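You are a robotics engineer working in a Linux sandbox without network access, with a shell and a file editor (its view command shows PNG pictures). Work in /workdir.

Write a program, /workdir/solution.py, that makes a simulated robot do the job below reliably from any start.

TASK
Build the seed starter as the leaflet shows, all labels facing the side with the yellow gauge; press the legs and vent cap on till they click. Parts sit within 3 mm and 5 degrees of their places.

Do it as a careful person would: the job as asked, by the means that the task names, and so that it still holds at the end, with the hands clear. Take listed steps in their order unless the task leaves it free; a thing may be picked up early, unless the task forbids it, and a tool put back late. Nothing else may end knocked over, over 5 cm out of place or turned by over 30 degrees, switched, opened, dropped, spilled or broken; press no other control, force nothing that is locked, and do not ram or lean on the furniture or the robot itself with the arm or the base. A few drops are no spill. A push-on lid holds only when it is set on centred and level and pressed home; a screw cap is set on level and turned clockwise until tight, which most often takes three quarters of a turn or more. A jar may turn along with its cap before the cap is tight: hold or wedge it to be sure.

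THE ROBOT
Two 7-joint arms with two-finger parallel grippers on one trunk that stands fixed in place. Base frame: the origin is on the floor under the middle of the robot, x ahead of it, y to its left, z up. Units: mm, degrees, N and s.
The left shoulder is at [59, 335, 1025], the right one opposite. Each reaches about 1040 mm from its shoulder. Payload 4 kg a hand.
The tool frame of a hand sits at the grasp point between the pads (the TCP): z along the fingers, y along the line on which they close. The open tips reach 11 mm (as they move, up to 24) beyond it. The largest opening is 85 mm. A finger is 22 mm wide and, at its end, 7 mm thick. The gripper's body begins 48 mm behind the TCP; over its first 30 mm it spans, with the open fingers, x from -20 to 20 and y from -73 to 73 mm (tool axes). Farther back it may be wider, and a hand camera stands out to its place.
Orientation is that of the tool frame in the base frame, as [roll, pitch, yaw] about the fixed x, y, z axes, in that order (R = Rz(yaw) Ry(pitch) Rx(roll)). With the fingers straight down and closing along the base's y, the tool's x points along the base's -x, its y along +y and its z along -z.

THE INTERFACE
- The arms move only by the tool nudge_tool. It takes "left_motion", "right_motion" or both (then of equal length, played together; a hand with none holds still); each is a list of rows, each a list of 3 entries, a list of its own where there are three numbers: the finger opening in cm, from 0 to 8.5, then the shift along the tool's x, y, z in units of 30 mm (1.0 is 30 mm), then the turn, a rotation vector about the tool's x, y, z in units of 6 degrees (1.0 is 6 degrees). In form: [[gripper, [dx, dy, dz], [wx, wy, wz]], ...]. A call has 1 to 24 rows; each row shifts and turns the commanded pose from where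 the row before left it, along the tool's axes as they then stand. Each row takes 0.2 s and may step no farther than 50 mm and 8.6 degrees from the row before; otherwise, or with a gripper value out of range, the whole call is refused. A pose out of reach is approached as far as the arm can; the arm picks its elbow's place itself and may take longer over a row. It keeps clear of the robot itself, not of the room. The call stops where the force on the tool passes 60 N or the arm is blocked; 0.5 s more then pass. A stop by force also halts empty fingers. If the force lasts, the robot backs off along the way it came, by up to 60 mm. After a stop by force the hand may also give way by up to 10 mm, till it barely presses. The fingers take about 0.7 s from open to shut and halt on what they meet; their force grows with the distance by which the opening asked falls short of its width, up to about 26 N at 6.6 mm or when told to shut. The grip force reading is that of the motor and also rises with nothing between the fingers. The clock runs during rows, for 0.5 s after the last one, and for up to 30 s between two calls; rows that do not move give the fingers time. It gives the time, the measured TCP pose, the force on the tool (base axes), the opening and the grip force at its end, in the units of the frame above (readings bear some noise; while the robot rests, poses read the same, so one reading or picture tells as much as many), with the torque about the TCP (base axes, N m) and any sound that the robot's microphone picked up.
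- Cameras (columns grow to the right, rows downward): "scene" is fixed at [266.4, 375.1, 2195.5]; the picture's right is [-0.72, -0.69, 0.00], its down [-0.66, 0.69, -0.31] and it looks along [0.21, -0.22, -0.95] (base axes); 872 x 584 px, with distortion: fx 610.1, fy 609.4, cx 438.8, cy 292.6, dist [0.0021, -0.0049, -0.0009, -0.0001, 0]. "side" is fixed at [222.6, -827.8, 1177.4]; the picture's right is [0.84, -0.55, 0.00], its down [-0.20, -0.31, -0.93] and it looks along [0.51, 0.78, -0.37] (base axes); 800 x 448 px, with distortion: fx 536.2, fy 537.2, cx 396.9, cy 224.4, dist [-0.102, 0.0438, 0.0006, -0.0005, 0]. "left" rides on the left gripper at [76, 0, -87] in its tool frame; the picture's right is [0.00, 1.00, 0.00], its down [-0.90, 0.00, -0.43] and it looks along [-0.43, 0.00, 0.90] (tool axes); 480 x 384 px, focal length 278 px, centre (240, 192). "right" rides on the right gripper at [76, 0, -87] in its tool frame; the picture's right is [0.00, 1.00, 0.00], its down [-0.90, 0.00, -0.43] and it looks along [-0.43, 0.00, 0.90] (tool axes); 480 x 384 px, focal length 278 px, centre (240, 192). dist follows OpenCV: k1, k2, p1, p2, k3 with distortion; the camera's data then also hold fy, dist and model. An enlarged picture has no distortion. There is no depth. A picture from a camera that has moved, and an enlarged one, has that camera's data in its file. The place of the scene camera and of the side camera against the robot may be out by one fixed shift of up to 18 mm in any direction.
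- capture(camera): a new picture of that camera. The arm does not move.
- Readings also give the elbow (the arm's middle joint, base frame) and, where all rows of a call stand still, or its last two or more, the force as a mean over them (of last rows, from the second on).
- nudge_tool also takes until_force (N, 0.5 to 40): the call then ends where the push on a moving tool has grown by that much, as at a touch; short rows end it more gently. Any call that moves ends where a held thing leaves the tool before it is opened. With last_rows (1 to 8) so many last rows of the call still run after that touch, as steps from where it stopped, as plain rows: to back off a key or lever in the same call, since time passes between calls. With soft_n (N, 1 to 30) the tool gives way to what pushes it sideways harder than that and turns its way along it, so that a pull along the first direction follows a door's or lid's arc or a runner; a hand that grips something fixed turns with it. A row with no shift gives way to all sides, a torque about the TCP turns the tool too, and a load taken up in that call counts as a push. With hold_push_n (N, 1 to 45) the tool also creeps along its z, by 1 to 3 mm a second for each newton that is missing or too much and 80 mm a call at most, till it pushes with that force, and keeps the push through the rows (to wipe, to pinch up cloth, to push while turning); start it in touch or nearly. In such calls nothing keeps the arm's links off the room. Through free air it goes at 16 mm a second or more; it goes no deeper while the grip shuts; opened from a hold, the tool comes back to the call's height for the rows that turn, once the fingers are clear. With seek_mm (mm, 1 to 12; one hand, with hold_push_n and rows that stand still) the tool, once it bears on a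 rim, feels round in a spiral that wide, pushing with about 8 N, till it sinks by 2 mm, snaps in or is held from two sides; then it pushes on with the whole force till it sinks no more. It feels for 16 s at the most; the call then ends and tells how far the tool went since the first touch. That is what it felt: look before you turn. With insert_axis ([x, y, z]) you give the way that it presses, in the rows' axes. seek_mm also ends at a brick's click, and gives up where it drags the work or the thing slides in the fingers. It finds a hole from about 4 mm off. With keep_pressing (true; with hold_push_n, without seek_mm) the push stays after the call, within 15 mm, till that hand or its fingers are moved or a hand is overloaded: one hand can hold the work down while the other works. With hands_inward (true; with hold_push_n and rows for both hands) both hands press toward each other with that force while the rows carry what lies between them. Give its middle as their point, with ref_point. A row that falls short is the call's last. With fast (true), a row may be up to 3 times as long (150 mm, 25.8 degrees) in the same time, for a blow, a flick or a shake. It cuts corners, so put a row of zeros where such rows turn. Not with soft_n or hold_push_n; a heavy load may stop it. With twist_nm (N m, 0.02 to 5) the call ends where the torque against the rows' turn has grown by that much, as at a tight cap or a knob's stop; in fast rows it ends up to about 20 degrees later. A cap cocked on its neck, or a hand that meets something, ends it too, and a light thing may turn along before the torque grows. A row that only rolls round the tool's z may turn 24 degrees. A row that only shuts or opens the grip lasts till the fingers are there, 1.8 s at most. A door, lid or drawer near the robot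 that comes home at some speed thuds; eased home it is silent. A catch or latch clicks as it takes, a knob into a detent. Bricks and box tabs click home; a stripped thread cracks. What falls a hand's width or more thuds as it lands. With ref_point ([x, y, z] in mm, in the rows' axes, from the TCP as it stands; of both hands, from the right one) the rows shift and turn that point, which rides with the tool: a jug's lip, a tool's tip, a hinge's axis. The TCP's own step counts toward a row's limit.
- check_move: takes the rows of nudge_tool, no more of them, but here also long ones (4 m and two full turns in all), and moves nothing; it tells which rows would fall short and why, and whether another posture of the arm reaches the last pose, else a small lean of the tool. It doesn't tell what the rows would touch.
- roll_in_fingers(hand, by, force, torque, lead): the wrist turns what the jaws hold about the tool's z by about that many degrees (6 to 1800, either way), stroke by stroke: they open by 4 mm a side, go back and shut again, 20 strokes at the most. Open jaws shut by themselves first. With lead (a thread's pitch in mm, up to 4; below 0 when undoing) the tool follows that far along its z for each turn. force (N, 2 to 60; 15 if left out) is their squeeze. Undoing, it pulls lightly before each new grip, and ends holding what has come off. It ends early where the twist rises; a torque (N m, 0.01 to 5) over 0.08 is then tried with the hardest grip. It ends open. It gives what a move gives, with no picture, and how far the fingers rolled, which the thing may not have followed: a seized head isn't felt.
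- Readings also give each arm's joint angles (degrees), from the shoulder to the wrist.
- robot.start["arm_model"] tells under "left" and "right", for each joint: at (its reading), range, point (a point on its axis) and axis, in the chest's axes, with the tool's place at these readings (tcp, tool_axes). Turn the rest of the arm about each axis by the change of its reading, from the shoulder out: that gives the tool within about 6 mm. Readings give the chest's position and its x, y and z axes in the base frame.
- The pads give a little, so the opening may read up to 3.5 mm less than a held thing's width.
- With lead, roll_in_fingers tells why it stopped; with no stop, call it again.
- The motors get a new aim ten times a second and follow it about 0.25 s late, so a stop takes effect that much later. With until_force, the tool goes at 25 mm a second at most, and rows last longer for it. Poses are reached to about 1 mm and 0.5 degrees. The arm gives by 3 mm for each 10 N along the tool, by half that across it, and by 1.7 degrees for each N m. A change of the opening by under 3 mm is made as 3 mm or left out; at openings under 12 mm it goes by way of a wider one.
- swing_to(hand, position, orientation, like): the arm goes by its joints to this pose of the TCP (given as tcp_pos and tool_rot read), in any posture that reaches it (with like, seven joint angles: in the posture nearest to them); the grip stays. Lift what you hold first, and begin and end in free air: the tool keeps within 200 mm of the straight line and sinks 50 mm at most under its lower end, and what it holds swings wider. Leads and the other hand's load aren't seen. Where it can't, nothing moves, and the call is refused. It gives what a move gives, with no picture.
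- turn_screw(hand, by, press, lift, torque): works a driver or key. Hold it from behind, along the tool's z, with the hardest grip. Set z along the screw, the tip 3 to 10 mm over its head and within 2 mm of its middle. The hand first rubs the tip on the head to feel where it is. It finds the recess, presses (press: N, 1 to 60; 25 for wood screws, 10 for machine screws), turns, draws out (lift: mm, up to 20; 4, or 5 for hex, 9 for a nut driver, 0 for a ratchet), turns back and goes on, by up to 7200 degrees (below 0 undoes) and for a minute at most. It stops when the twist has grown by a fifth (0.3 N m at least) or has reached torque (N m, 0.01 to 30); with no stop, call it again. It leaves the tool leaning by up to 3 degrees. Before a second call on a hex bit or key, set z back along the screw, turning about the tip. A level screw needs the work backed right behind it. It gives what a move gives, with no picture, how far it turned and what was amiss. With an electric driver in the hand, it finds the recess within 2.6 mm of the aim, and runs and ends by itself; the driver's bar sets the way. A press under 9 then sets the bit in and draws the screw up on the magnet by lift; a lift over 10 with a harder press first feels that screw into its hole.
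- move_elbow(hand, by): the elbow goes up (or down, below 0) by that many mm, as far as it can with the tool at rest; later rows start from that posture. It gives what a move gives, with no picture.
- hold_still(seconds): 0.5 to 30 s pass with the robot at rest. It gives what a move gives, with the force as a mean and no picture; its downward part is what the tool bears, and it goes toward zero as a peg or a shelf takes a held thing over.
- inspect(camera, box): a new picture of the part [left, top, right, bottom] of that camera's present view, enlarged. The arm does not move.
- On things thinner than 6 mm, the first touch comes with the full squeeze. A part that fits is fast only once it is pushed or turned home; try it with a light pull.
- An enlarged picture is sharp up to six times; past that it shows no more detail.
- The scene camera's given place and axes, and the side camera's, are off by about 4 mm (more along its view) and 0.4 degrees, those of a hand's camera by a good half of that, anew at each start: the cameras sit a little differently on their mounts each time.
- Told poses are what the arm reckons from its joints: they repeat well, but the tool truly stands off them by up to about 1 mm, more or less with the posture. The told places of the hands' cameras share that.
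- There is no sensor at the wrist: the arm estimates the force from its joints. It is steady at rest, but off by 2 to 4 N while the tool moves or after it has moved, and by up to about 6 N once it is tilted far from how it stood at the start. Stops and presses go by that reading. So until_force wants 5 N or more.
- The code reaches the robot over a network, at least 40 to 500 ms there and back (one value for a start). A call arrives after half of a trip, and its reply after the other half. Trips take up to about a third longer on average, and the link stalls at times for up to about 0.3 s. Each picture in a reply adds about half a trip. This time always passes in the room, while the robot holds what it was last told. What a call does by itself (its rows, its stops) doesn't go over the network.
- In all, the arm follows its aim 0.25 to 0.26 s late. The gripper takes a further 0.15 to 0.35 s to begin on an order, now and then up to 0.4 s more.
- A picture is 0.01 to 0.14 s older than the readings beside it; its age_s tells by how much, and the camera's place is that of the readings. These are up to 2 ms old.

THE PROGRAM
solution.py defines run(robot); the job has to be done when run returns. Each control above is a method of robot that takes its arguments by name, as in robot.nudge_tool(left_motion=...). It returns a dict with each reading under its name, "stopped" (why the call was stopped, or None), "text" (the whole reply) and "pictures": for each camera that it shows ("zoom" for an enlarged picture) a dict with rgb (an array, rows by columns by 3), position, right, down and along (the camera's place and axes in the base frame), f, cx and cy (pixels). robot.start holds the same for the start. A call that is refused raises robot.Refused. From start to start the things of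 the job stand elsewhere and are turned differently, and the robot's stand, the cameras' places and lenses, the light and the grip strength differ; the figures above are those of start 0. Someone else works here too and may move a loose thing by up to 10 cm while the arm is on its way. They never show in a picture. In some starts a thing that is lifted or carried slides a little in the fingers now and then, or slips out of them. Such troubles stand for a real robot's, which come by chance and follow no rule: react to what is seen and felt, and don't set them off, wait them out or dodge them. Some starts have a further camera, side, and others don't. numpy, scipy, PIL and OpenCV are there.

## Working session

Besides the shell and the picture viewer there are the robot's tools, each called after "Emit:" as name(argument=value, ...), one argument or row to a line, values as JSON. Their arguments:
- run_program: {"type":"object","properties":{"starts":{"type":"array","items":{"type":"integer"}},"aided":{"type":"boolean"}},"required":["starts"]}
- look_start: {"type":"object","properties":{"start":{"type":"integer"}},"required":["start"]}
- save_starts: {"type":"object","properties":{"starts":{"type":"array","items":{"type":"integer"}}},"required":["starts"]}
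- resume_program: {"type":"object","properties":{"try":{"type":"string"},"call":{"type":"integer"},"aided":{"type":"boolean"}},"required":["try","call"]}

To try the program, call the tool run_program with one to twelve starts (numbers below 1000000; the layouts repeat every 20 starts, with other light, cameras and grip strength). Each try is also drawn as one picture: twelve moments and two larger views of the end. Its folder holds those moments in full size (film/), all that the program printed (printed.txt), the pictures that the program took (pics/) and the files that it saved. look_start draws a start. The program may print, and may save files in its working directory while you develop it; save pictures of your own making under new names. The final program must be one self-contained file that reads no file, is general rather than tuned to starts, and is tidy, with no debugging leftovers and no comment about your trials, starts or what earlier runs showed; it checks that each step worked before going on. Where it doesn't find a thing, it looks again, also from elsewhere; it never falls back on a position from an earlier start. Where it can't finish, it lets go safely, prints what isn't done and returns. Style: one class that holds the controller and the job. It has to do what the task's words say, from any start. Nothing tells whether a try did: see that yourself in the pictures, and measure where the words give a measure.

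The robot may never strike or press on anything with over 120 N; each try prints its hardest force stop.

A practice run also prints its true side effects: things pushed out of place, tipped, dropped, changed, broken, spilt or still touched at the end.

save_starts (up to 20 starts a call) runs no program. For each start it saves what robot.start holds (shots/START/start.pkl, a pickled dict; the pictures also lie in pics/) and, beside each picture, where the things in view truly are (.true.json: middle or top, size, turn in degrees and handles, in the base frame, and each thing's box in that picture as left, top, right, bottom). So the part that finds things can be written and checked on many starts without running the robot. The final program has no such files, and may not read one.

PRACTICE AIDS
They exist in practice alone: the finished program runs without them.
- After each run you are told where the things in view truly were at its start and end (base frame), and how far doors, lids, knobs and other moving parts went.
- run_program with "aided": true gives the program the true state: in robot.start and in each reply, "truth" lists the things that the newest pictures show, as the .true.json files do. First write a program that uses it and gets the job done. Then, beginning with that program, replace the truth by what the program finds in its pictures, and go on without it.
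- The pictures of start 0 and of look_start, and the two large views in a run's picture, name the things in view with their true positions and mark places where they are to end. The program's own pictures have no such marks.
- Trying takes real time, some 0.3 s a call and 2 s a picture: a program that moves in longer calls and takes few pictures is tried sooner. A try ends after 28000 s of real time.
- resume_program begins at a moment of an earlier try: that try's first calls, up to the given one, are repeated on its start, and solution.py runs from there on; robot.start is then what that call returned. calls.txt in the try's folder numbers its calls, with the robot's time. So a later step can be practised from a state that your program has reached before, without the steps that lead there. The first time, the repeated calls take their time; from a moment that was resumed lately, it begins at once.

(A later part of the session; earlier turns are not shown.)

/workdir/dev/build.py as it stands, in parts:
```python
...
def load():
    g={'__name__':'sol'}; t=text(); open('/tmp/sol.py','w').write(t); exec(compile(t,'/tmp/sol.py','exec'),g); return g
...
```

View /tmp/m.png

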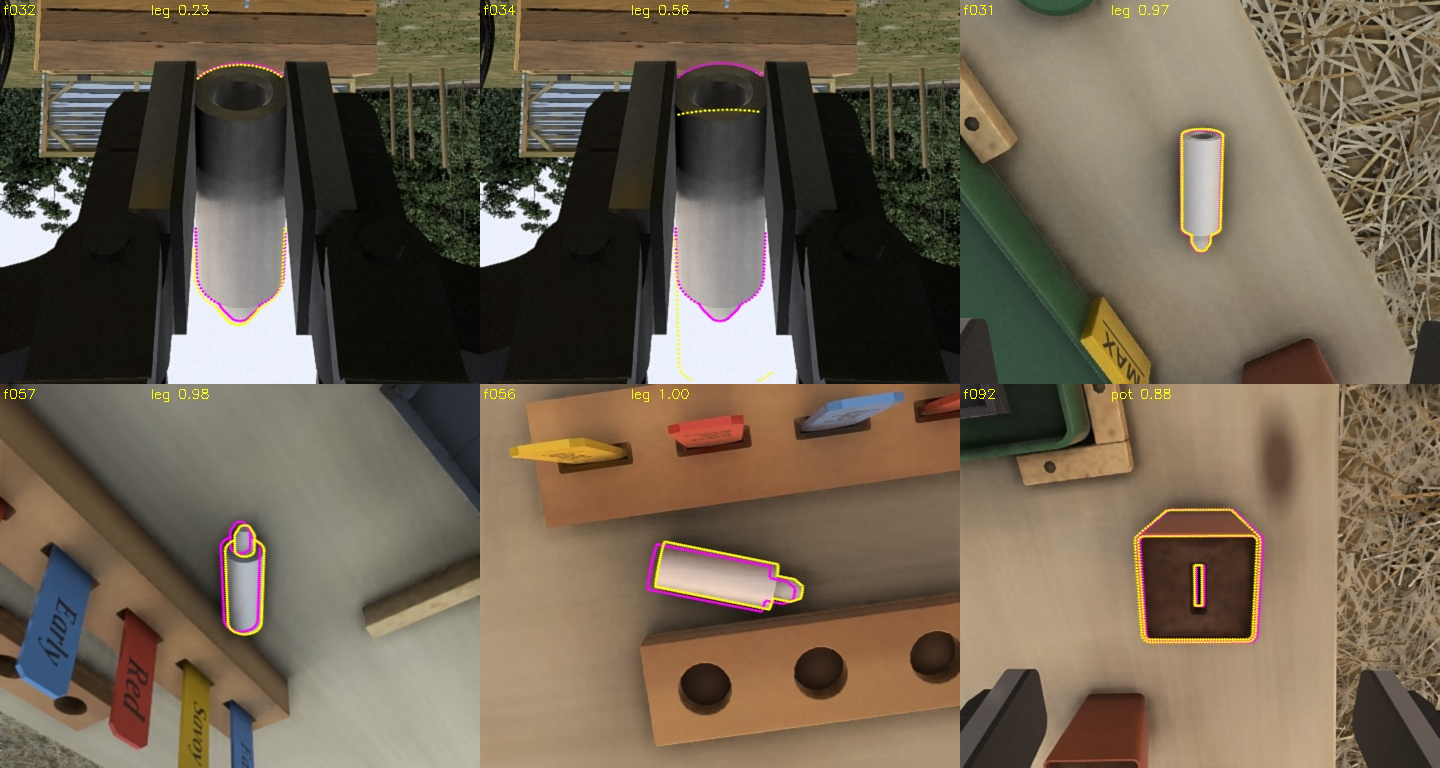

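```bash
cd /workdir && python - <<'E'
import pickle
s=pickle.load(open('shots/0/start.pkl','rb'))
for h in ('left','right'):
    m=s['arm_model'][h]
    for k,v in m.items(): print(h,k,v)
E
sed -n '305,322p' runs/016_start23/log.txt | sed 's/^ \+/ /' | cut -c1-170; echo; sed -n '176,262p' runs/016_start38/log.txt | grep -v NOTE | sed 's/^ \+/ /' | cut -c1-170
```

```text
left at [-7.34, 34.63, -46.81, 81.27, 25.37, 74.95, 139.12]
left range [[-175.0, 175.0], [-126.0, 126.0], [-175.0, 175.0], [2.0, 145.0], [-175.0, 175.0], [-117.0, 117.0], [-175.0, 175.0]]
left point [[60.0, 330.0, -128.4], [59.3, 335.3, 0.0], [177.1, 356.9, 173.1], [292.4, 367.4, 348.9], [441.2, 230.7, 297.4], [518.4, 163.5, 269.9], [518.3, 163.3, 102.5]]
left axis [[0.0, 0.0, -1.0], [-0.1277, 0.9918, 0.0], [0.5636, 0.0726, 0.8229], [0.5076, 0.7554, -0.4143], [0.7296, -0.6327, -0.2595], [0.655, 0.7556, -0.0005], [-0.0002, -0.0005, -1.0]]
left slides [False, False, False, False, False, False, False]
left tcp [518.3, 163.2, -39.6]
left tool_axes [[-1.0, 0.0007, 0.0002], [0.0007, 1.0, -0.0005], [-0.0002, -0.0005, -1.0]]
right at [-44.16, 38.07, -86.02, 91.81, 38.0, 86.15, 135.96]
right range [[-175.0, 175.0], [-126.0, 126.0], [-175.0, 175.0], [2.0, 145.0], [-175.0, 175.0], [-117.0, 117.0], [-175.0, 175.0]]
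right point [[60.0, -330.0, -128.4], [56.3, -333.9, 0.0], [144.9, -428.8, 165.6], [234.7, -515.4, 335.2], [381.4, -367.6, 325.0], [457.5, -294.2, 317.8], [457.2, -294.0, 150.4]]
right axis [[0.0, 0.0, 1.0], [0.6966, 0.7174, 0.0], [-0.4424, 0.4295, -0.7873], [-0.5151, 0.5969, 0.6151], [-0.7198, -0.6909, 0.0676], [-0.6924, 0.7215, 0.0011], [0.0012, -0.0004, 1.0]]
right slides [False, False, False, False, False, False, False]
right tcp [457.1, -294.0, 8.3]
right tool_axes [[-1.0, 0.0038, 0.0012], [0.0038, 1.0, 0.0004], [-0.0012, 0.0004, -1.0]]
 > examine pot [649.24 329.9  741.08] @322 t=636
 > look_round [649.24 329.9  741.08] 84.62 3 @322 t=636
 < look_round (rec,rec,rec)
 > identify (rec,rec,rec) pot [649.24 329.9  741.08] @329 t=646
 < identify pot[650.1 324.7 739.8 | yaw -150.0 tilt 0.4]
 IDENT pot @329 ('[650.1 324.7 739.8 | yaw -150.0 tilt 0.4]', 0.72)
 > pick pot[650.1 324.7 739.8 | yaw -150.0 tilt 0.4] plan(left cost 1.9 lean 20 w 50 play 16 drop 0) [704.4 10.6 745.0 | yaw 0.0 tilt 0.0] @329 t=646
 NOTE left hand out of reach, approached as far as the arm can: row 17 (row 17: joint 7 at its end (1 is at the shoulder); short by 5.0 mm and 4.0 degrees)
 NOTE left hand out of reach, approached as far as the arm can: row 2 (row 2: joint 7 at its end (1 is at the shoulder); short by 6.0 mm and 5.0 degrees)
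 NOTE left hand out of reach, approached as far as the arm can: row 2 (row 2: joint 7 at its end (1 is at the shoulder); short by 6.0 mm and 5.0 degrees)
 FAIL reaching the pot
 > recover @332 t=655
 > survey @332 t=655
 < survey <6>
 tray [666.1 70.3 741.0 | yaw -0.1 tilt 0.0] mid [666.1  70.3 756. ] fixed 1.0
 peg [715.7 -31.6 741.0 | yaw -0.1 tilt 0.0] mid [715.7 -31.6 747.5] fixed 1.0
 peg [716.2 172.5 741.0 | yaw -0.1 tilt 0.0] mid [716.2 172.5 747.5] fixed 1.0
 peg [616.4 -31.4 741.0 | yaw -0.1 tilt 0.0] mid [616.4 -31.4 747.5] fixed 1.0

 < pick plan(left cost 6.8 lean 0 w 50 play 16 drop 0 ASIDE)
 > set_down left [572.2 57.1 753.0 | yaw 150.0 tilt 90.0] @199 t=480
 > lower_load left leg[572.2 57.1 753.0 | yaw 150.0 tilt 90.0] [0.0 0.0 0.0 | yaw 0.0 tilt 0.0] @199 t=480
 > check_load left @202 t=487
 f058 leg 0.97 [572.0 56.6 777.0 | yaw 149.1 tilt 90.4] d [-0.2 -0.   0.1] [-0.2  0.  -0.6]
 > feel_down left [547.7 64.8 761.7 | yaw 60.6 tilt 179.8] 1.20 @204 t=488
 < feel_down 5.04
 miss before [0.36 0.51] after [-0.24 -0.39] rot [-0.1 -0.1  0.1] F [1.1 1.2 1.3] w 49.6
 > pick leg[572.2 57.1 753.0 | yaw 150.0 tilt 90.0] plan(right cost 1.3 lean 0 w 16 play 16 drop 0.0) [515.6 171.6 745.0 | yaw -0.1 tilt 0.0] @207 t=495
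 REFUSED swing_to it found no way there; nothing moved
 f059 leg 1.00 [570.8 54.8 753.6 | yaw 150.5 tilt 89.9] d [-1.4 -2.5  0.6] [0.  0.1 0.5]
 > feel_down right [564.8 58.2 771.3 | yaw -29.5 tilt 179.9] 4 [0. 0. 1.] @221 t=518
 < feel_down 0.25
 miss before [0.14 0.9 ] after [-0.76 -0.6 ] rot [-0.21  0.03  0.21] F [-0.2 -1.3 -1.2] w 32.1
 held w 16.0 F [ 0.  -1.  -1.1]
 < pick plan(right cost 0.8 lean 0 w 16 play 16 drop 0.0)
 > hand_over right plan(left cost 0.0 lean 0 w 16 play 16 drop 0) @224 t=523
 > check_load right @225 t=528
 f060 leg 0.79 [565.9 77.0 880.1 | yaw 89.9 tilt 44.8] d [ 0.2 -0.1  0.7] [0.  0.4 0.7]
 f061 leg 0.76 [566.1 77.2 882.2 | yaw 91.6 tilt 48.1] d [-1.5  0.   1.6] [ 0.  -2.9  0.9]
 f062 leg 0.62 [566.3 82.8 886.1 | yaw 90.0 tilt 43.0] d [-8.1  0.2  1.1] [0.  2.2 1.9]
 held w 15.3 F [2.  2.4 0.8]
 > lower_load left leg[515.6 171.6 745.0 | yaw -0.1 tilt 0.0] [0.0 0.0 0.0 | yaw 0.0 tilt 0.0] 0 @235 t=552
 > check_load left @237 t=559
 f063 leg 0.92 [513.3 136.7 768.1 | yaw -0.0 tilt 0.4] d [-1.6  0.2  0.8] [-0.   0.3 -0. ]
 f064 peg 1.00 [517.1 171.4 740.8 | yaw -0.1 tilt 0.0] d [ 1.5 -0.3 -0.1] [ 0.  0. -0.]
 > feel_down left [517.9 171.2 788.2 | yaw -0.1 tilt 179.7] 1.20 @240 t=561
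 < feel_down 5.73
 miss before [-0.45  0.43] after [-0.25  0.03] rot [-0.03 -0.15  0.06] F [1.3 1.  2.4] w 15.3
 > press left @241 t=565
 HEARD snap @244
 < press True
 pressed [ 0.3  0.1 -1. ] rot [-0.1 -0.3 -0. ] F [0.4 1.7 5.5] w 15.3
 > check_seat left leg[518.3 171.8 743.5 | yaw -0.0 tilt 0.5] leg[515.6 171.6 745.0 | yaw -0.1 tilt 0.0] @247 t=572
 f065 leg 0.87 [517.1 171.6 745.4 | yaw 0.1 tilt 0.1] d [-0.   0.2  0.4] [-0.1  0.   0.2]
 f066 leg 0.87 [517.1 171.6 745.4 | yaw 0.6 tilt 0.1] d [0.  0.2 0.5] [-0.1  0.   0.7]
 > tick_off leg[517.1 171.6 745.4 | yaw 0.1 tilt 0.1] leg[515.6 171.6 745.0 | yaw -0.1 tilt 0.0] @249 t=574
> install deck[565.5 69.6 785.0 | yaw -0.1 tilt 0.0] @249 t=574
 > pick deck[663.2 -333.5 754.7 | yaw 168.2 tilt 1.9] plan(right cost 0.0 lean 0 w 24 play 16 drop 0) [566.7 70.0 785.0 | yaw -0.1 tilt 0.0] @249 t=574
 f067 deck 0.82 [664.3 -332.7 756.5 | yaw 168.3 tilt 0.4] d [0.9 0.8 1.8] [ 0.4 -2.3  0.1]
 > feel_down right [664.2 -332.7 773.9 | yaw 78.3 tilt 179.6] 4 [-0.01  0.    1.  ] @258 t=596
 < feel_down 3.52
 miss before [-0.9   1.01] after [1.   0.01] rot [-0.19  0.2  -0.23] F [-1.2 -2.4  4.2] w 40.5
 FAIL getting the fingers round the deck
 > recover @259 t=598
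 > look_round [ 664.27 -332.7   760.96] 200 1 @261 t=601
 < look_round (rec)
 > examine deck [ 657.03 -395.08  740.84] @264 t=609
 > look_round [ 657.03 -395.08  740.84] 183.69 3 @264 t=609
 < look_round (rec,rec,rec)
 > identify (rec,rec,rec) deck [ 657.03 -395.08  740.84] @271 t=621
 < identify deck[664.4 -333.1 756.7 | yaw 168.4 tilt 0.5]
 IDENT deck @271 ('[664.4 -333.1 756.7 | yaw 168.4 tilt 0.5]', 0.77)
 > pick deck[664.4 -333.1 756.7 | yaw 168.4 tilt 0.5] plan(right cost 1.0 lean 0 w 72 play 16 drop 0) [566.7 70.0 785.0 | yaw -0.1 tilt 0.0] @271 t=621
 > feel_down right [636.0 -327.3 765.5 | yaw -11.6 tilt 179.5] 4 [-0.   -0.01  1.  ] @274 t=631
 < feel_down 1.33
 miss before [-0.16 -1.18] after [0.24 0.22] rot [-0.38  0.08 -0.12] F [-0.2 -1.6  1. ] w 85.0
 held w 71.3 F [ 0.1 -1.7  0.8]
 < pick plan(right cost 1.0 lean 0 w 72 play 16 drop 0)
 > lower_load right deck[565.5 69.6 785.0 | yaw -0.1 tilt 0.0] [0.0 0.0 0.0 | yaw 180.0 tilt 0.0] 0 @277 t=636
 FAIL carrying the deck
 > recover @280 t=642
 > unload right @280 t=642
 FAIL finding room
 > feel_down right [548.1 18.6 756.8 | yaw -0.9 tilt 179.8] 3 @281 t=643
 < feel_down 48.72
 miss before [0. 0.] after [-0.2  0.9] rot [0. 0. 0.] F [ 0.   0.  -1.8] w 71.3
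 > look_round [576.81  18.86 760.96] 200 1 @286 t=650
 < look_round (rec)
 > examine deck [653.76  60.6  743.81] @290 t=653
 > look_round [653.76  60.6  743.81] 183.69 3 @290 t=653
 < look_round (rec,rec,rec)
 > identify (rec,rec,rec) deck [653.76  60.6  743.81] @297 t=674
 < identify deck[565.2 23.9 761.4 | yaw 179.4 tilt 7.5]
 IDENT deck @297 ('[565.2 23.9 761.4 | yaw 179.4 tilt 7.5]', 0.83)
 > pick deck[565.2 23.9 761.4 | yaw 179.4 tilt 7.5] plan(right cost 0.0 lean 0 w 24 play 16 drop 0) [566.7 70.0 785.0 | yaw -0.1 tilt 0.0] @297 t=674
 > feel_down right [565.2 26.2 778.6 | yaw 89.4 tilt 172.5] 4 [ 0. -0.  1.] @301 t=688
 < feel_down 0.38
```

```bash
cd /workdir && sed -n '200,250p;318,352p' runs/016_start28/log.txt | grep -v "NOTE\|^ *\(tray\|peg\|pot\|deck\|dome\|rack\|block\|cap\|leg\|.* label\) \[" | sed 's/^ \+/ /' | cut -c1-170; ls runs/016_start28 | grep -v "^f[0-9]" | tr '\n' ' '
```

```text
 > pick leg[524.2 -300.9 748.3 | yaw 62.0 tilt 90.0] plan(right cost 10.9 lean -15 w 50 play 16 drop 0 ASIDE) [515.8 172.4 744.3 | yaw -0.2 tilt 0.0] @203 t=475
 f058 leg 1.00 [524.9 -303.4 748.9 | yaw 62.1 tilt 90.0] d [ 0.7 -2.4  0.7] [0.  0.  0.1]
 > feel_down right [544.0 -284.7 765.2 | yaw -16.9 tilt 165.0] 4 [0. 0. 1.] @211 t=510
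 < feel_down -0.84
 miss before [-0.24  0.  ] after [-0.04 -0.5 ] rot [ 0.15 -0.26  0.  ] F [1.1 1.5 1.1] w 66.4
 held w 50.7 F [1.  1.4 2.1]
 < pick plan(right cost 10.3 lean -15 w 50 play 16 drop 0 ASIDE)
 > set_down right [537.9 48.6 752.3 | yaw 60.0 tilt 90.0] @214 t=515
 > lower_load right leg[537.9 48.6 752.3 | yaw 60.0 tilt 90.0] [0.0 0.0 0.0 | yaw 0.0 tilt 0.0] @214 t=515
 > check_load right @215 t=520
 f059 leg 0.99 [538.2 48.8 775.1 | yaw 60.3 tilt 90.1] d [-0.4 -0.3 -0.2] [-0.   0.1  0.3]
 > feel_down right [558.0 66.7 764.1 | yaw -19.3 tilt 165.1] 1.20 @217 t=521
 < feel_down 5.23
 miss before [0.32 0.08] after [0.12 0.08] rot [-0.1   0.11 -0.19] F [0.  1.1 0. ] w 50.7
 > pick leg[537.9 48.6 752.3 | yaw 60.0 tilt 90.0] plan(left cost 1.4 lean 0 w 16 play 16 drop 0.0) [515.8 172.4 744.3 | yaw -0.2 tilt 0.0] @220 t=528
 f060 leg 1.00 [537.6 49.0 752.4 | yaw 59.8 tilt 90.1] d [-0.2  0.3  0.1] [-0.1  0.1 -0.2]
 > feel_down left [541.1 55.1 770.2 | yaw -120.2 tilt 179.9] 4 [ 0. -0.  1.] @230 t=550
 < feel_down -0.38
 miss before [0.16 0.05] after [0.36 0.15] rot [-0.2  -0.12 -0.37] F [-0.2 -1.8  1.5] w 31.9
 held w 15.7 F [-0.5 -1.7  1.8]
 < pick plan(left cost 1.3 lean 0 w 16 play 16 drop 0.0)
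 > hand_over left plan(right cost 0.0 lean 0 w 16 play 16 drop 0) @233 t=555
 > check_load left @235 t=565
 f061 leg 0.71 [565.0 62.6 880.3 | yaw -89.8 tilt 47.6] d [-1.5  0.1 -0.2] [ 0.  -2.4  0. ]
 f062 leg 0.70 [565.0 63.0 880.5 | yaw -89.9 tilt 48.0] d [-1.3  0.   0.2] [-0.  -2.8 -0. ]
 f063 leg 0.63 [565.0 64.2 880.9 | yaw -89.9 tilt 48.8] d [-0.8  0.   1.3] [ 0.  -3.6 -0.1]
 held w 15.7 F [ 2.2 -0.2 -1.9]
 > lower_load right leg[515.8 172.4 744.3 | yaw -0.2 tilt 0.0] [0.0 0.0 0.0 | yaw 0.0 tilt 0.0] 0 @245 t=588
 > check_load right @248 t=596
 f064 leg 0.95 [515.8 138.1 767.9 | yaw -0.2 tilt 1.8] d [0.7 0.2 0.5] [ 0.3  1.9 -0. ]
 f065 peg 1.00 [517.2 172.1 740.3 | yaw -0.2 tilt 0.0] d [ 1.4 -0.3 -0. ] [ 0.  0. -0.]
 > feel_down right [516.3 172.1 788.3 | yaw -0.2 tilt 178.1] 1.20 @251 t=598
 < feel_down 6.25
 > tick_off pot[602.5 70.4 744.5 | yaw -0.2 tilt 0.7] pot[601.4 70.1 744.3 | yaw -0.2 tilt 0.0] @324 t=727
> install pot[601.2 10.1 744.3 | yaw -0.2 tilt 0.0] @324 t=727
 > pick pot[473.1 280.4 740.1 | yaw 76.7 tilt 0.3] plan(left cost 1.0 lean 0 w 50 play 16 drop 0) [602.0 10.6 744.3 | yaw -0.0 tilt 0.0] @324 t=727
 f085 pot 0.92 [469.7 281.1 739.3 | yaw 76.9 tilt 0.4] d [-3.4  0.6 -0.8] [0.1 0.1 0.2]
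 > feel_down left [470.1 281.2 808.5 | yaw -13.1 tilt 179.6] 4 [0. 0. 1.] @329 t=735
 < feel_down -0.78
 miss before [-0.49 -0.  ] after [-0.19  0.3 ] rot [-0.01 -0.01 -0.06] F [-0.6 -2.5  0.2] w 66.1
 held w 49.6 F [-0.6 -2.5  0.2]
 < pick plan(left cost 1.0 lean 0 w 50 play 16 drop 0)
 > lower_load left pot[601.2 10.1 744.3 | yaw -0.2 tilt 0.0] [0.0 0.0 0.0 | yaw -0.0 tilt 0.0] 0 @332 t=740
 STOP stopped in row 8 (left hand): the held thing left the tool; the commanded pose is now the measured one
 FAIL carrying the pot
 > recover @333 t=742
 > unload left @333 t=742
 > set_down left [526.4 310.4 740.3 | yaw 0.0 tilt 0.0] @333 t=742
 > lower_load left pot[526.4 310.4 740.3 | yaw 0.0 tilt 0.0] [0.0 0.0 0.0 | yaw 0.0 tilt 0.0] @333 t=742
 > check_load left @334 t=744
 FAIL keeping hold of the pot
 > look_round [526.6  310.21 760.27] 200 1 @336 t=747
 < look_round (rec)
 > examine pot [572.72 315.5  740.15] @338 t=750
 > look_round [572.72 315.5  740.15] 84.62 3 @338 t=750
 < look_round (rec,rec,rec)
 > identify (rec,rec,rec) pot [572.72 315.5  740.15] @344 t=760
 < identify pot[551.0 287.2 756.5 | yaw 55.8 tilt 84.7]
 IDENT pot @344 ('[551.0 287.2 756.5 | yaw 55.8 tilt 84.7]', 0.7)
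 > pick pot[551.0 287.2 756.5 | yaw 55.8 tilt 84.7] plan(left cost 10.6 lean 0 w 48 play 16 drop 0 ASIDE) [602.0 10.6 744.3 | yaw -0.0 tilt 0.0] @344 t=760
 FAIL reaching the pot
 > recover @348 t=776
 > survey @348 t=776
 < survey <4>
calls.txt film film.png id188.jpg id188.pkl id344.jpg id344.pkl log.txt pics printed.txt solution.py state119.pkl state169.pkl state262.pkl state283.pkl state306.pkl state324.pkl state44.pkl state79.pkl 
```

```bash
cd /workdir && sed -n '246,305p' runs/016_start35/log.txt | grep -v "NOTE\|^ *\(tray\|peg\|pot\|deck\|dome\|rack\|block\|cap\|leg\|.* label\) \[" | sed 's/^ \+/ /' | cut -c1-170
```

```text
 > lower_load right leg[700.2 95.6 752.4 | yaw -90.0 tilt 90.0] [0.0 0.0 0.0 | yaw 0.0 tilt 0.0] @283 t=652
 > check_load right @284 t=656
 f063 leg 0.99 [699.5 96.0 776.2 | yaw -89.5 tilt 90.0] d [-0.1 -0.4  0.8] [0.1 0.  0.4]
 > feel_down right [695.3 71.1 763.5 | yaw -0.3 tilt 142.0] 1.20 @286 t=658
 < feel_down 6.10
 miss before [-0.28  0.93] after [0.42 0.03] rot [-0.07 -0.15 -0.21] F [ 0.4 -0.5 -0.8] w 49.9
 > pick leg[700.2 95.6 752.4 | yaw -90.0 tilt 90.0] plan(left cost 2.3 lean 0 w 16 play 16 drop 0.0) [665.2 172.6 744.4 | yaw -0.0 tilt 0.0] @289 t=665
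 f064 leg 1.00 [699.2 96.5 752.5 | yaw -90.3 tilt 90.1] d [-1.1  0.9  0.1] [ 0.1 -0.  -0.3]
 > feel_down left [699.1 89.5 770.3 | yaw 89.7 tilt 179.9] 4 [ 0. -0.  1.] @297 t=686
 < feel_down 0.12
 miss before [-0.42  0.12] after [ 0.18 -0.58] rot [ 0.29 -0.2  -0.13] F [ 0.9  0.8 -0.9] w 31.6
 held w 15.9 F [ 0.6  0.8 -0.6]
 < pick plan(left cost 2.2 lean 0 w 16 play 16 drop 0.0)
 > hand_over left plan(right cost 0.3 lean 20 w 16 play 16 drop 0) @300 t=691
 > check_load left @301 t=694
 f065 leg 0.23 [640.8 60.5 891.5 | yaw -89.8 tilt 34.9] d [-0.1  0.1  0.5] [ 0.   0.2 -0.3]
 f066 leg 0.21 [640.9 64.3 893.8 | yaw -89.8 tilt 21.4] d [ 0.7 -0.   6.5] [-0.  13.7 -0.2]
 f067 leg 0.57 [641.1 58.4 895.6 | yaw -90.1 tilt 21.1] d [-4.2  0.   2.7] [ 0.  14.1 -2.4]
 held w 15.7 F [ 1.3  1.2 -0.8]
 > lower_load right leg[665.2 172.6 744.4 | yaw -0.0 tilt 0.0] [-0.0 0.0 0.0 | yaw 45.0 tilt 0.0] 0 @311 t=719
 > check_load right @312 t=723
 f068 leg 0.45 [664.3 124.0 767.4 | yaw 45.3 tilt 0.1] d [ 0.1  1.1 -0.1] [ 0.1  0.5 -0. ]
 f069 leg 0.46 [664.3 124.0 767.4 | yaw 45.2 tilt 1.0] d [ 0.3  0.5 -0.1] [ 1.1  0.7 -0.1]
 f070 leg 0.96 [664.3 124.0 764.4 | yaw 45.5 tilt 15.2] d [-8.2  0.  -4.2] [  2.  -14.7   0.4]
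 f071 peg 1.00 [666.3 172.8 740.5 | yaw -0.0 tilt 0.0] d [1.1 0.3 0.1] [-0. -0. -0.]
 FAIL bringing the leg down
 > recover @317 t=728
 > unload right @317 t=728
 > set_down right [700.1 20.6 744.4 | yaw 60.0 tilt 0.0] @320 t=732
 > lower_load right leg[700.1 20.6 744.4 | yaw 60.0 tilt 0.0] [0.0 0.0 0.0 | yaw 0.0 tilt 0.0] @320 t=732
 > check_load right @321 t=734
 f072 leg 0.95 [698.7 18.6 771.0 | yaw 59.6 tilt 5.6] d [-0.2  0.   1.9] [-0.7  5.6 -0.4]
 > feel_down right [703.6 27.3 790.9 | yaw 60.3 tilt 169.0] 1.20 @323 t=736
 < feel_down 4.57
 miss before [0.1 0.4] after [ 0.8 -0.1] rot [0.29 0.06 0.02] F [-0.7  0.  -0.3] w 15.7
 > look_round [700.14  20.58 760.42] 200 1 @327 t=744
 < look_round (rec)
 > examine leg [704.41  19.8  743.42] @329 t=749
 > look_round [704.41  19.8  743.42] 66.23 3 @329 t=749
 < look_round (rec,rec,rec)
 > identify (rec,rec,rec) leg [704.41  19.8  743.42] @335 t=759
 < identify leg[700.8 20.7 785.4 | yaw 0.7 tilt 179.8]
 IDENT leg @335 ('[700.8 20.7 785.4 | yaw 0.7 tilt 179.8]', 0.97)
 > pick leg[700.8 20.7 785.4 | yaw 0.7 tilt 179.8] plan(left cost 10.3 lean 55 w 16 play 16 drop 0 ASIDE) [666.3 172.8 744.4 | yaw -0.0 tilt 0.0] @335 t=759
 > feel_down left [688.5 10.2 801.4 | yaw -139.6 tilt 145.2] 4 [ 0. -0.  1.] @341 t=788
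 < feel_down 0.11
 miss before [0.34 0.59] after [ 0.14 -0.61] rot [ 0.13  0.11 -0.15] F [-0.6  2.  -2.6] w 31.9
 FAIL gripping the leg
 held w 32.5 F [-1.6  1.8 -2.2]
 > recover @344 t=793
 > survey @346 t=795
 < survey <4>
```

View /workdir/runs/016_start35/id335.jpg

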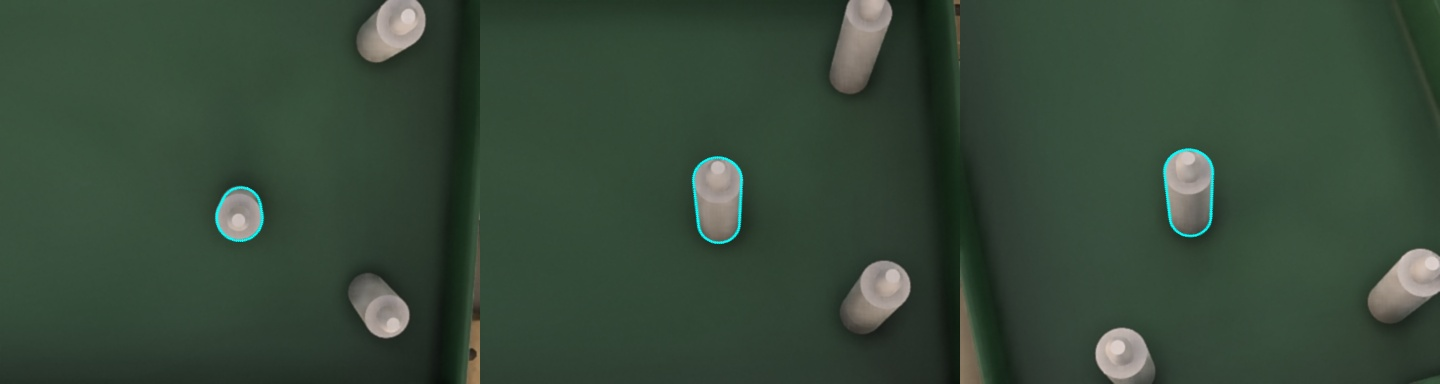

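```bash
cd /workdir && for s in 20 23 26 31 38 34; do echo "== $s"; awk '/> install dome/{f=1} /> install cap/{f=0} f' runs/016_start$s/log.txt | grep -E "f[0-9]+ (dome|pins)|< feel_down|check_seat|tick_off|> pick" | sed 's/^ *//' | cut -c1-125 | (if [ $s = 34 ]; then tail -12; else tail -11; fi); done
```

```text
== 20
f181 pins 1.00 [716.0 18.4 784.5 | yaw 0.0 tilt 0.0] d [ 0.1 -0.1 -0. ] [ 0.  -0.  -0.1]
< feel_down 13.79
f182 dome 0.74 [714.7 19.2 868.0 | yaw 0.2 tilt 1.0] d [-0.2  0.1  0.5] [-0.2  0.8  0.1]
f183 dome 0.75 [714.6 19.3 868.0 | yaw 0.2 tilt 1.1] d [-0.2  0.1  0.5] [-0.3  0.9  0.1]
f184 dome 0.75 [715.5 19.0 868.1 | yaw 0.1 tilt 0.6] d [-0.1  0.2  0.6] [-0.2  0.4  0.1]
f185 pins 1.00 [716.2 18.3 784.5 | yaw 0.1 tilt 0.0] d [ 0.2 -0.1 -0. ] [-0.   0.   0.1]
< feel_down 7.22
> check_seat left dome[716.8 18.6 792.0 | yaw 0.1 tilt 0.5] dome[715.0 19.2 790.0 | yaw 0.0 tilt 0.0] @620 t=1158
f186 dome 0.84 [714.7 18.2 789.3 | yaw 0.2 tilt 0.9] d [-0.7 -0.3 -0.6] [0.1 0.9 0.1]
f187 dome 0.88 [715.2 17.9 790.0 | yaw 0.1 tilt 0.7] d [-0.4 -0.5  0. ] [0.  0.7 0. ]
> tick_off dome[714.7 18.2 789.3 | yaw 0.2 tilt 0.9] dome[715.0 19.2 790.0 | yaw 0.0 tilt 0.0] @623 t=1161
== 23
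> pick dome[872.0 411.3 739.9 | yaw 163.4 tilt 0.3] plan(left cost 0.6 lean 30 w 30 play 16 drop 0) [668.8 69.1 790.5 | yaw -
f179 dome 0.78 [870.5 412.3 741.1 | yaw 162.7 tilt 0.3] d [-1.4  1.1  1.2] [-0.   0.1 -0.7]
< feel_down -0.32
f180 dome 0.74 [668.7 69.3 869.4 | yaw -178.9 tilt 0.2] d [0.5 0.1 0.6] [0.2 0.  1. ]
f181 dome 0.74 [668.7 69.2 869.4 | yaw -178.9 tilt 0.2] d [0.5 0.2 0.6] [0.2 0.  1. ]
f182 dome 0.74 [668.7 69.2 869.4 | yaw -178.9 tilt 0.2] d [0.5 0.2 0.6] [0.2 0.  1. ]
f183 pins 0.97 [667.3 70.7 785.1 | yaw -0.0 tilt 0.0] d [-1.5  1.6  0.1] [ 0.  -0.   0.2]
< feel_down 6.36
> check_seat left dome[667.9 70.5 791.9 | yaw -179.9 tilt 0.2] dome[666.1 70.3 790.5 | yaw -0.1 tilt 0.0] @568 t=1085
f184 dome 0.91 [667.0 69.8 793.3 | yaw 179.6 tilt 0.2] d [-0.1 -0.9  2.8] [-0.1  0.1 -0.4]
> tick_off dome[667.0 69.8 793.3 | yaw 179.6 tilt 0.2] dome[666.1 70.3 790.5 | yaw -0.1 tilt 0.0] @571 t=1088
== 26
f142 dome 0.76 [762.0 441.2 742.1 | yaw 31.0 tilt 0.1] d [-0.3  0.7  1.9] [-0.1  0.   0.2]
< feel_down 0.30
f143 dome 0.72 [619.4 70.3 868.6 | yaw 0.6 tilt 0.4] d [-0.  -0.1  1. ] [0.2 0.1 0.1]
f144 dome 0.72 [619.4 70.3 868.6 | yaw 0.7 tilt 0.4] d [-0.  -0.1  1. ] [0.2 0.1 0.1]
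f145 dome 0.72 [619.4 70.3 868.6 | yaw 0.6 tilt 0.4] d [-0.  -0.1  1. ] [0.2 0.1 0.1]
f146 pins 1.00 [617.2 70.3 784.6 | yaw 0.1 tilt 0.0] d [-0.9  0.1  0.1] [ 0.  -0.   0.1]
< feel_down 7.42
> check_seat left dome[617.7 70.7 792.5 | yaw 0.1 tilt 0.2] dome[615.8 70.5 790.1 | yaw 0.1 tilt 0.0] @465 t=871
f147 dome 0.84 [616.7 71.0 792.3 | yaw -0.1 tilt 0.5] d [-0.1  0.5  2.2] [ 0.2  0.4 -0.3]
f148 dome 0.84 [616.7 71.0 792.3 | yaw -0.1 tilt 0.5] d [-0.1  0.5  2.2] [ 0.2  0.4 -0.3]
> tick_off dome[616.7 71.0 792.3 | yaw -0.1 tilt 0.5] dome[615.8 70.5 790.1 | yaw 0.1 tilt 0.0] @467 t=872
== 31
f168 pins 0.93 [616.6 70.7 784.9 | yaw -0.1 tilt 0.0] d [-0.   0.2 -0.1] [ 0.  -0.  -0.1]
< feel_down 13.97
f169 dome 0.76 [615.2 71.2 867.8 | yaw 2.6 tilt 0.5] d [ 0.1  0.2 -0.2] [0.2 0.1 2.5]
f170 dome 0.75 [615.2 71.2 867.8 | yaw 2.6 tilt 0.5] d [ 0.2  0.2 -0.2] [0.2 0.1 2.5]
f171 dome 0.75 [615.2 71.2 867.8 | yaw 2.6 tilt 0.5] d [ 0.2  0.2 -0.2] [0.2 0.1 2.5]
f172 pins 0.81 [616.2 70.7 785.0 | yaw -0.1 tilt 0.0] d [-0.3 -0.  -0. ] [ 0.  0. -0.]
< feel_down 6.73
> check_seat left dome[616.7 71.5 792.3 | yaw -0.0 tilt 0.1] dome[614.8 71.5 790.5 | yaw -0.1 tilt 0.0] @578 t=1127
f173 dome 0.78 [616.7 71.7 792.3 | yaw -0.1 tilt 0.1] d [0.4 0.8 1.8] [ 0.1 -0.   0.1]
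f174 dome 0.79 [616.7 71.7 792.4 | yaw -0.1 tilt 0.2] d [0.4 0.9 1.9] [ 0.1 -0.   0.1]
> tick_off dome[616.7 71.7 792.3 | yaw -0.1 tilt 0.1] dome[614.8 71.5 790.5 | yaw -0.1 tilt 0.0] @581 t=1130
== 38
> pick dome[769.1 357.4 740.3 | yaw 2.5 tilt 0.1] plan(left cost 0.1 lean 10 w 30 play 16 drop 0) [566.7 68.8 790.5 | yaw -0.
f149 dome 0.81 [766.8 356.7 741.1 | yaw 2.9 tilt 0.5] d [-1.9 -0.7  0.8] [-0.   0.4  0.4]
< feel_down 0.46
f150 dome 0.72 [568.3 67.8 869.2 | yaw -0.4 tilt 0.6] d [ 0.5 -0.1  0.8] [-0.4 -0.7 -0.1]
f151 dome 0.72 [568.3 67.8 869.2 | yaw -0.4 tilt 0.6] d [ 0.5 -0.1  0.8] [-0.4 -0.7 -0.1]
f152 dome 0.72 [568.3 67.8 869.2 | yaw -0.4 tilt 0.6] d [ 0.5 -0.1  0.8] [-0.4 -0.7 -0.1]
f153 pins 1.00 [566.1 69.2 784.8 | yaw -0.3 tilt 0.0] d [-0.6  0.4 -0.1] [-0.  -0.   0.2]
< feel_down 6.48
> check_seat left dome[566.4 69.1 791.9 | yaw 0.0 tilt 0.2] dome[565.5 69.6 790.5 | yaw -0.1 tilt 0.0] @564 t=1157
f154 dome 0.92 [564.3 69.0 789.7 | yaw -0.0 tilt 0.9] d [-1.  -0.2 -0.7] [-0.   0.9  0.2]
> tick_off dome[564.3 69.0 789.7 | yaw -0.0 tilt 0.9] dome[565.5 69.6 790.5 | yaw -0.1 tilt 0.0] @567 t=1160
== 34
f313 dome 0.80 [665.9 -82.1 867.4 | yaw -0.1 tilt 0.3] d [-0.3 -0.3 -0.4] [-0.   0.1 -0.1]
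f314 pins 0.81 [665.9 -81.5 784.5 | yaw -0.0 tilt 0.0] d [ 0.  0. -0.] [-0.  -0.  -0.1]
< feel_down 10.63
f315 dome 0.74 [666.3 -78.5 869.0 | yaw 0.7 tilt 1.9] d [-0.   0.1  1.4] [ 0.2 -1.6  0.3]
f316 dome 0.75 [666.3 -78.5 869.0 | yaw 0.7 tilt 2.0] d [-0.   0.2  1.4] [ 0.2 -1.6  0.3]
f317 dome 0.74 [666.3 -78.5 869.1 | yaw 0.7 tilt 2.0] d [-0.   0.2  1.4] [ 0.2 -1.6  0.3]
f318 pins 0.69 [666.3 -81.5 784.5 | yaw -0.0 tilt 0.0] d [ 0.3  0.  -0. ] [-0. -0. -0.]
< feel_down 8.50
> check_seat right dome[666.2 -82.1 793.5 | yaw -0.1 tilt 0.4] dome[665.3 -80.2 790.0 | yaw -0.0 tilt 0.0] @936 t=1737
f319 dome 0.86 [666.5 -83.4 791.5 | yaw 0.2 tilt 0.4] d [ 0.5 -1.6  1.5] [-0.4  0.3  0.2]
f320 dome 0.88 [667.8 -85.4 794.1 | yaw 0.5 tilt 2.0] d [ 1.3 -2.1  4.1] [-1.9 -0.3  0.6]
> tick_off dome[666.5 -83.4 791.5 | yaw 0.2 tilt 0.4] dome[665.3 -80.2 790.0 | yaw -0.0 tilt 0.0] @939 t=1740
```

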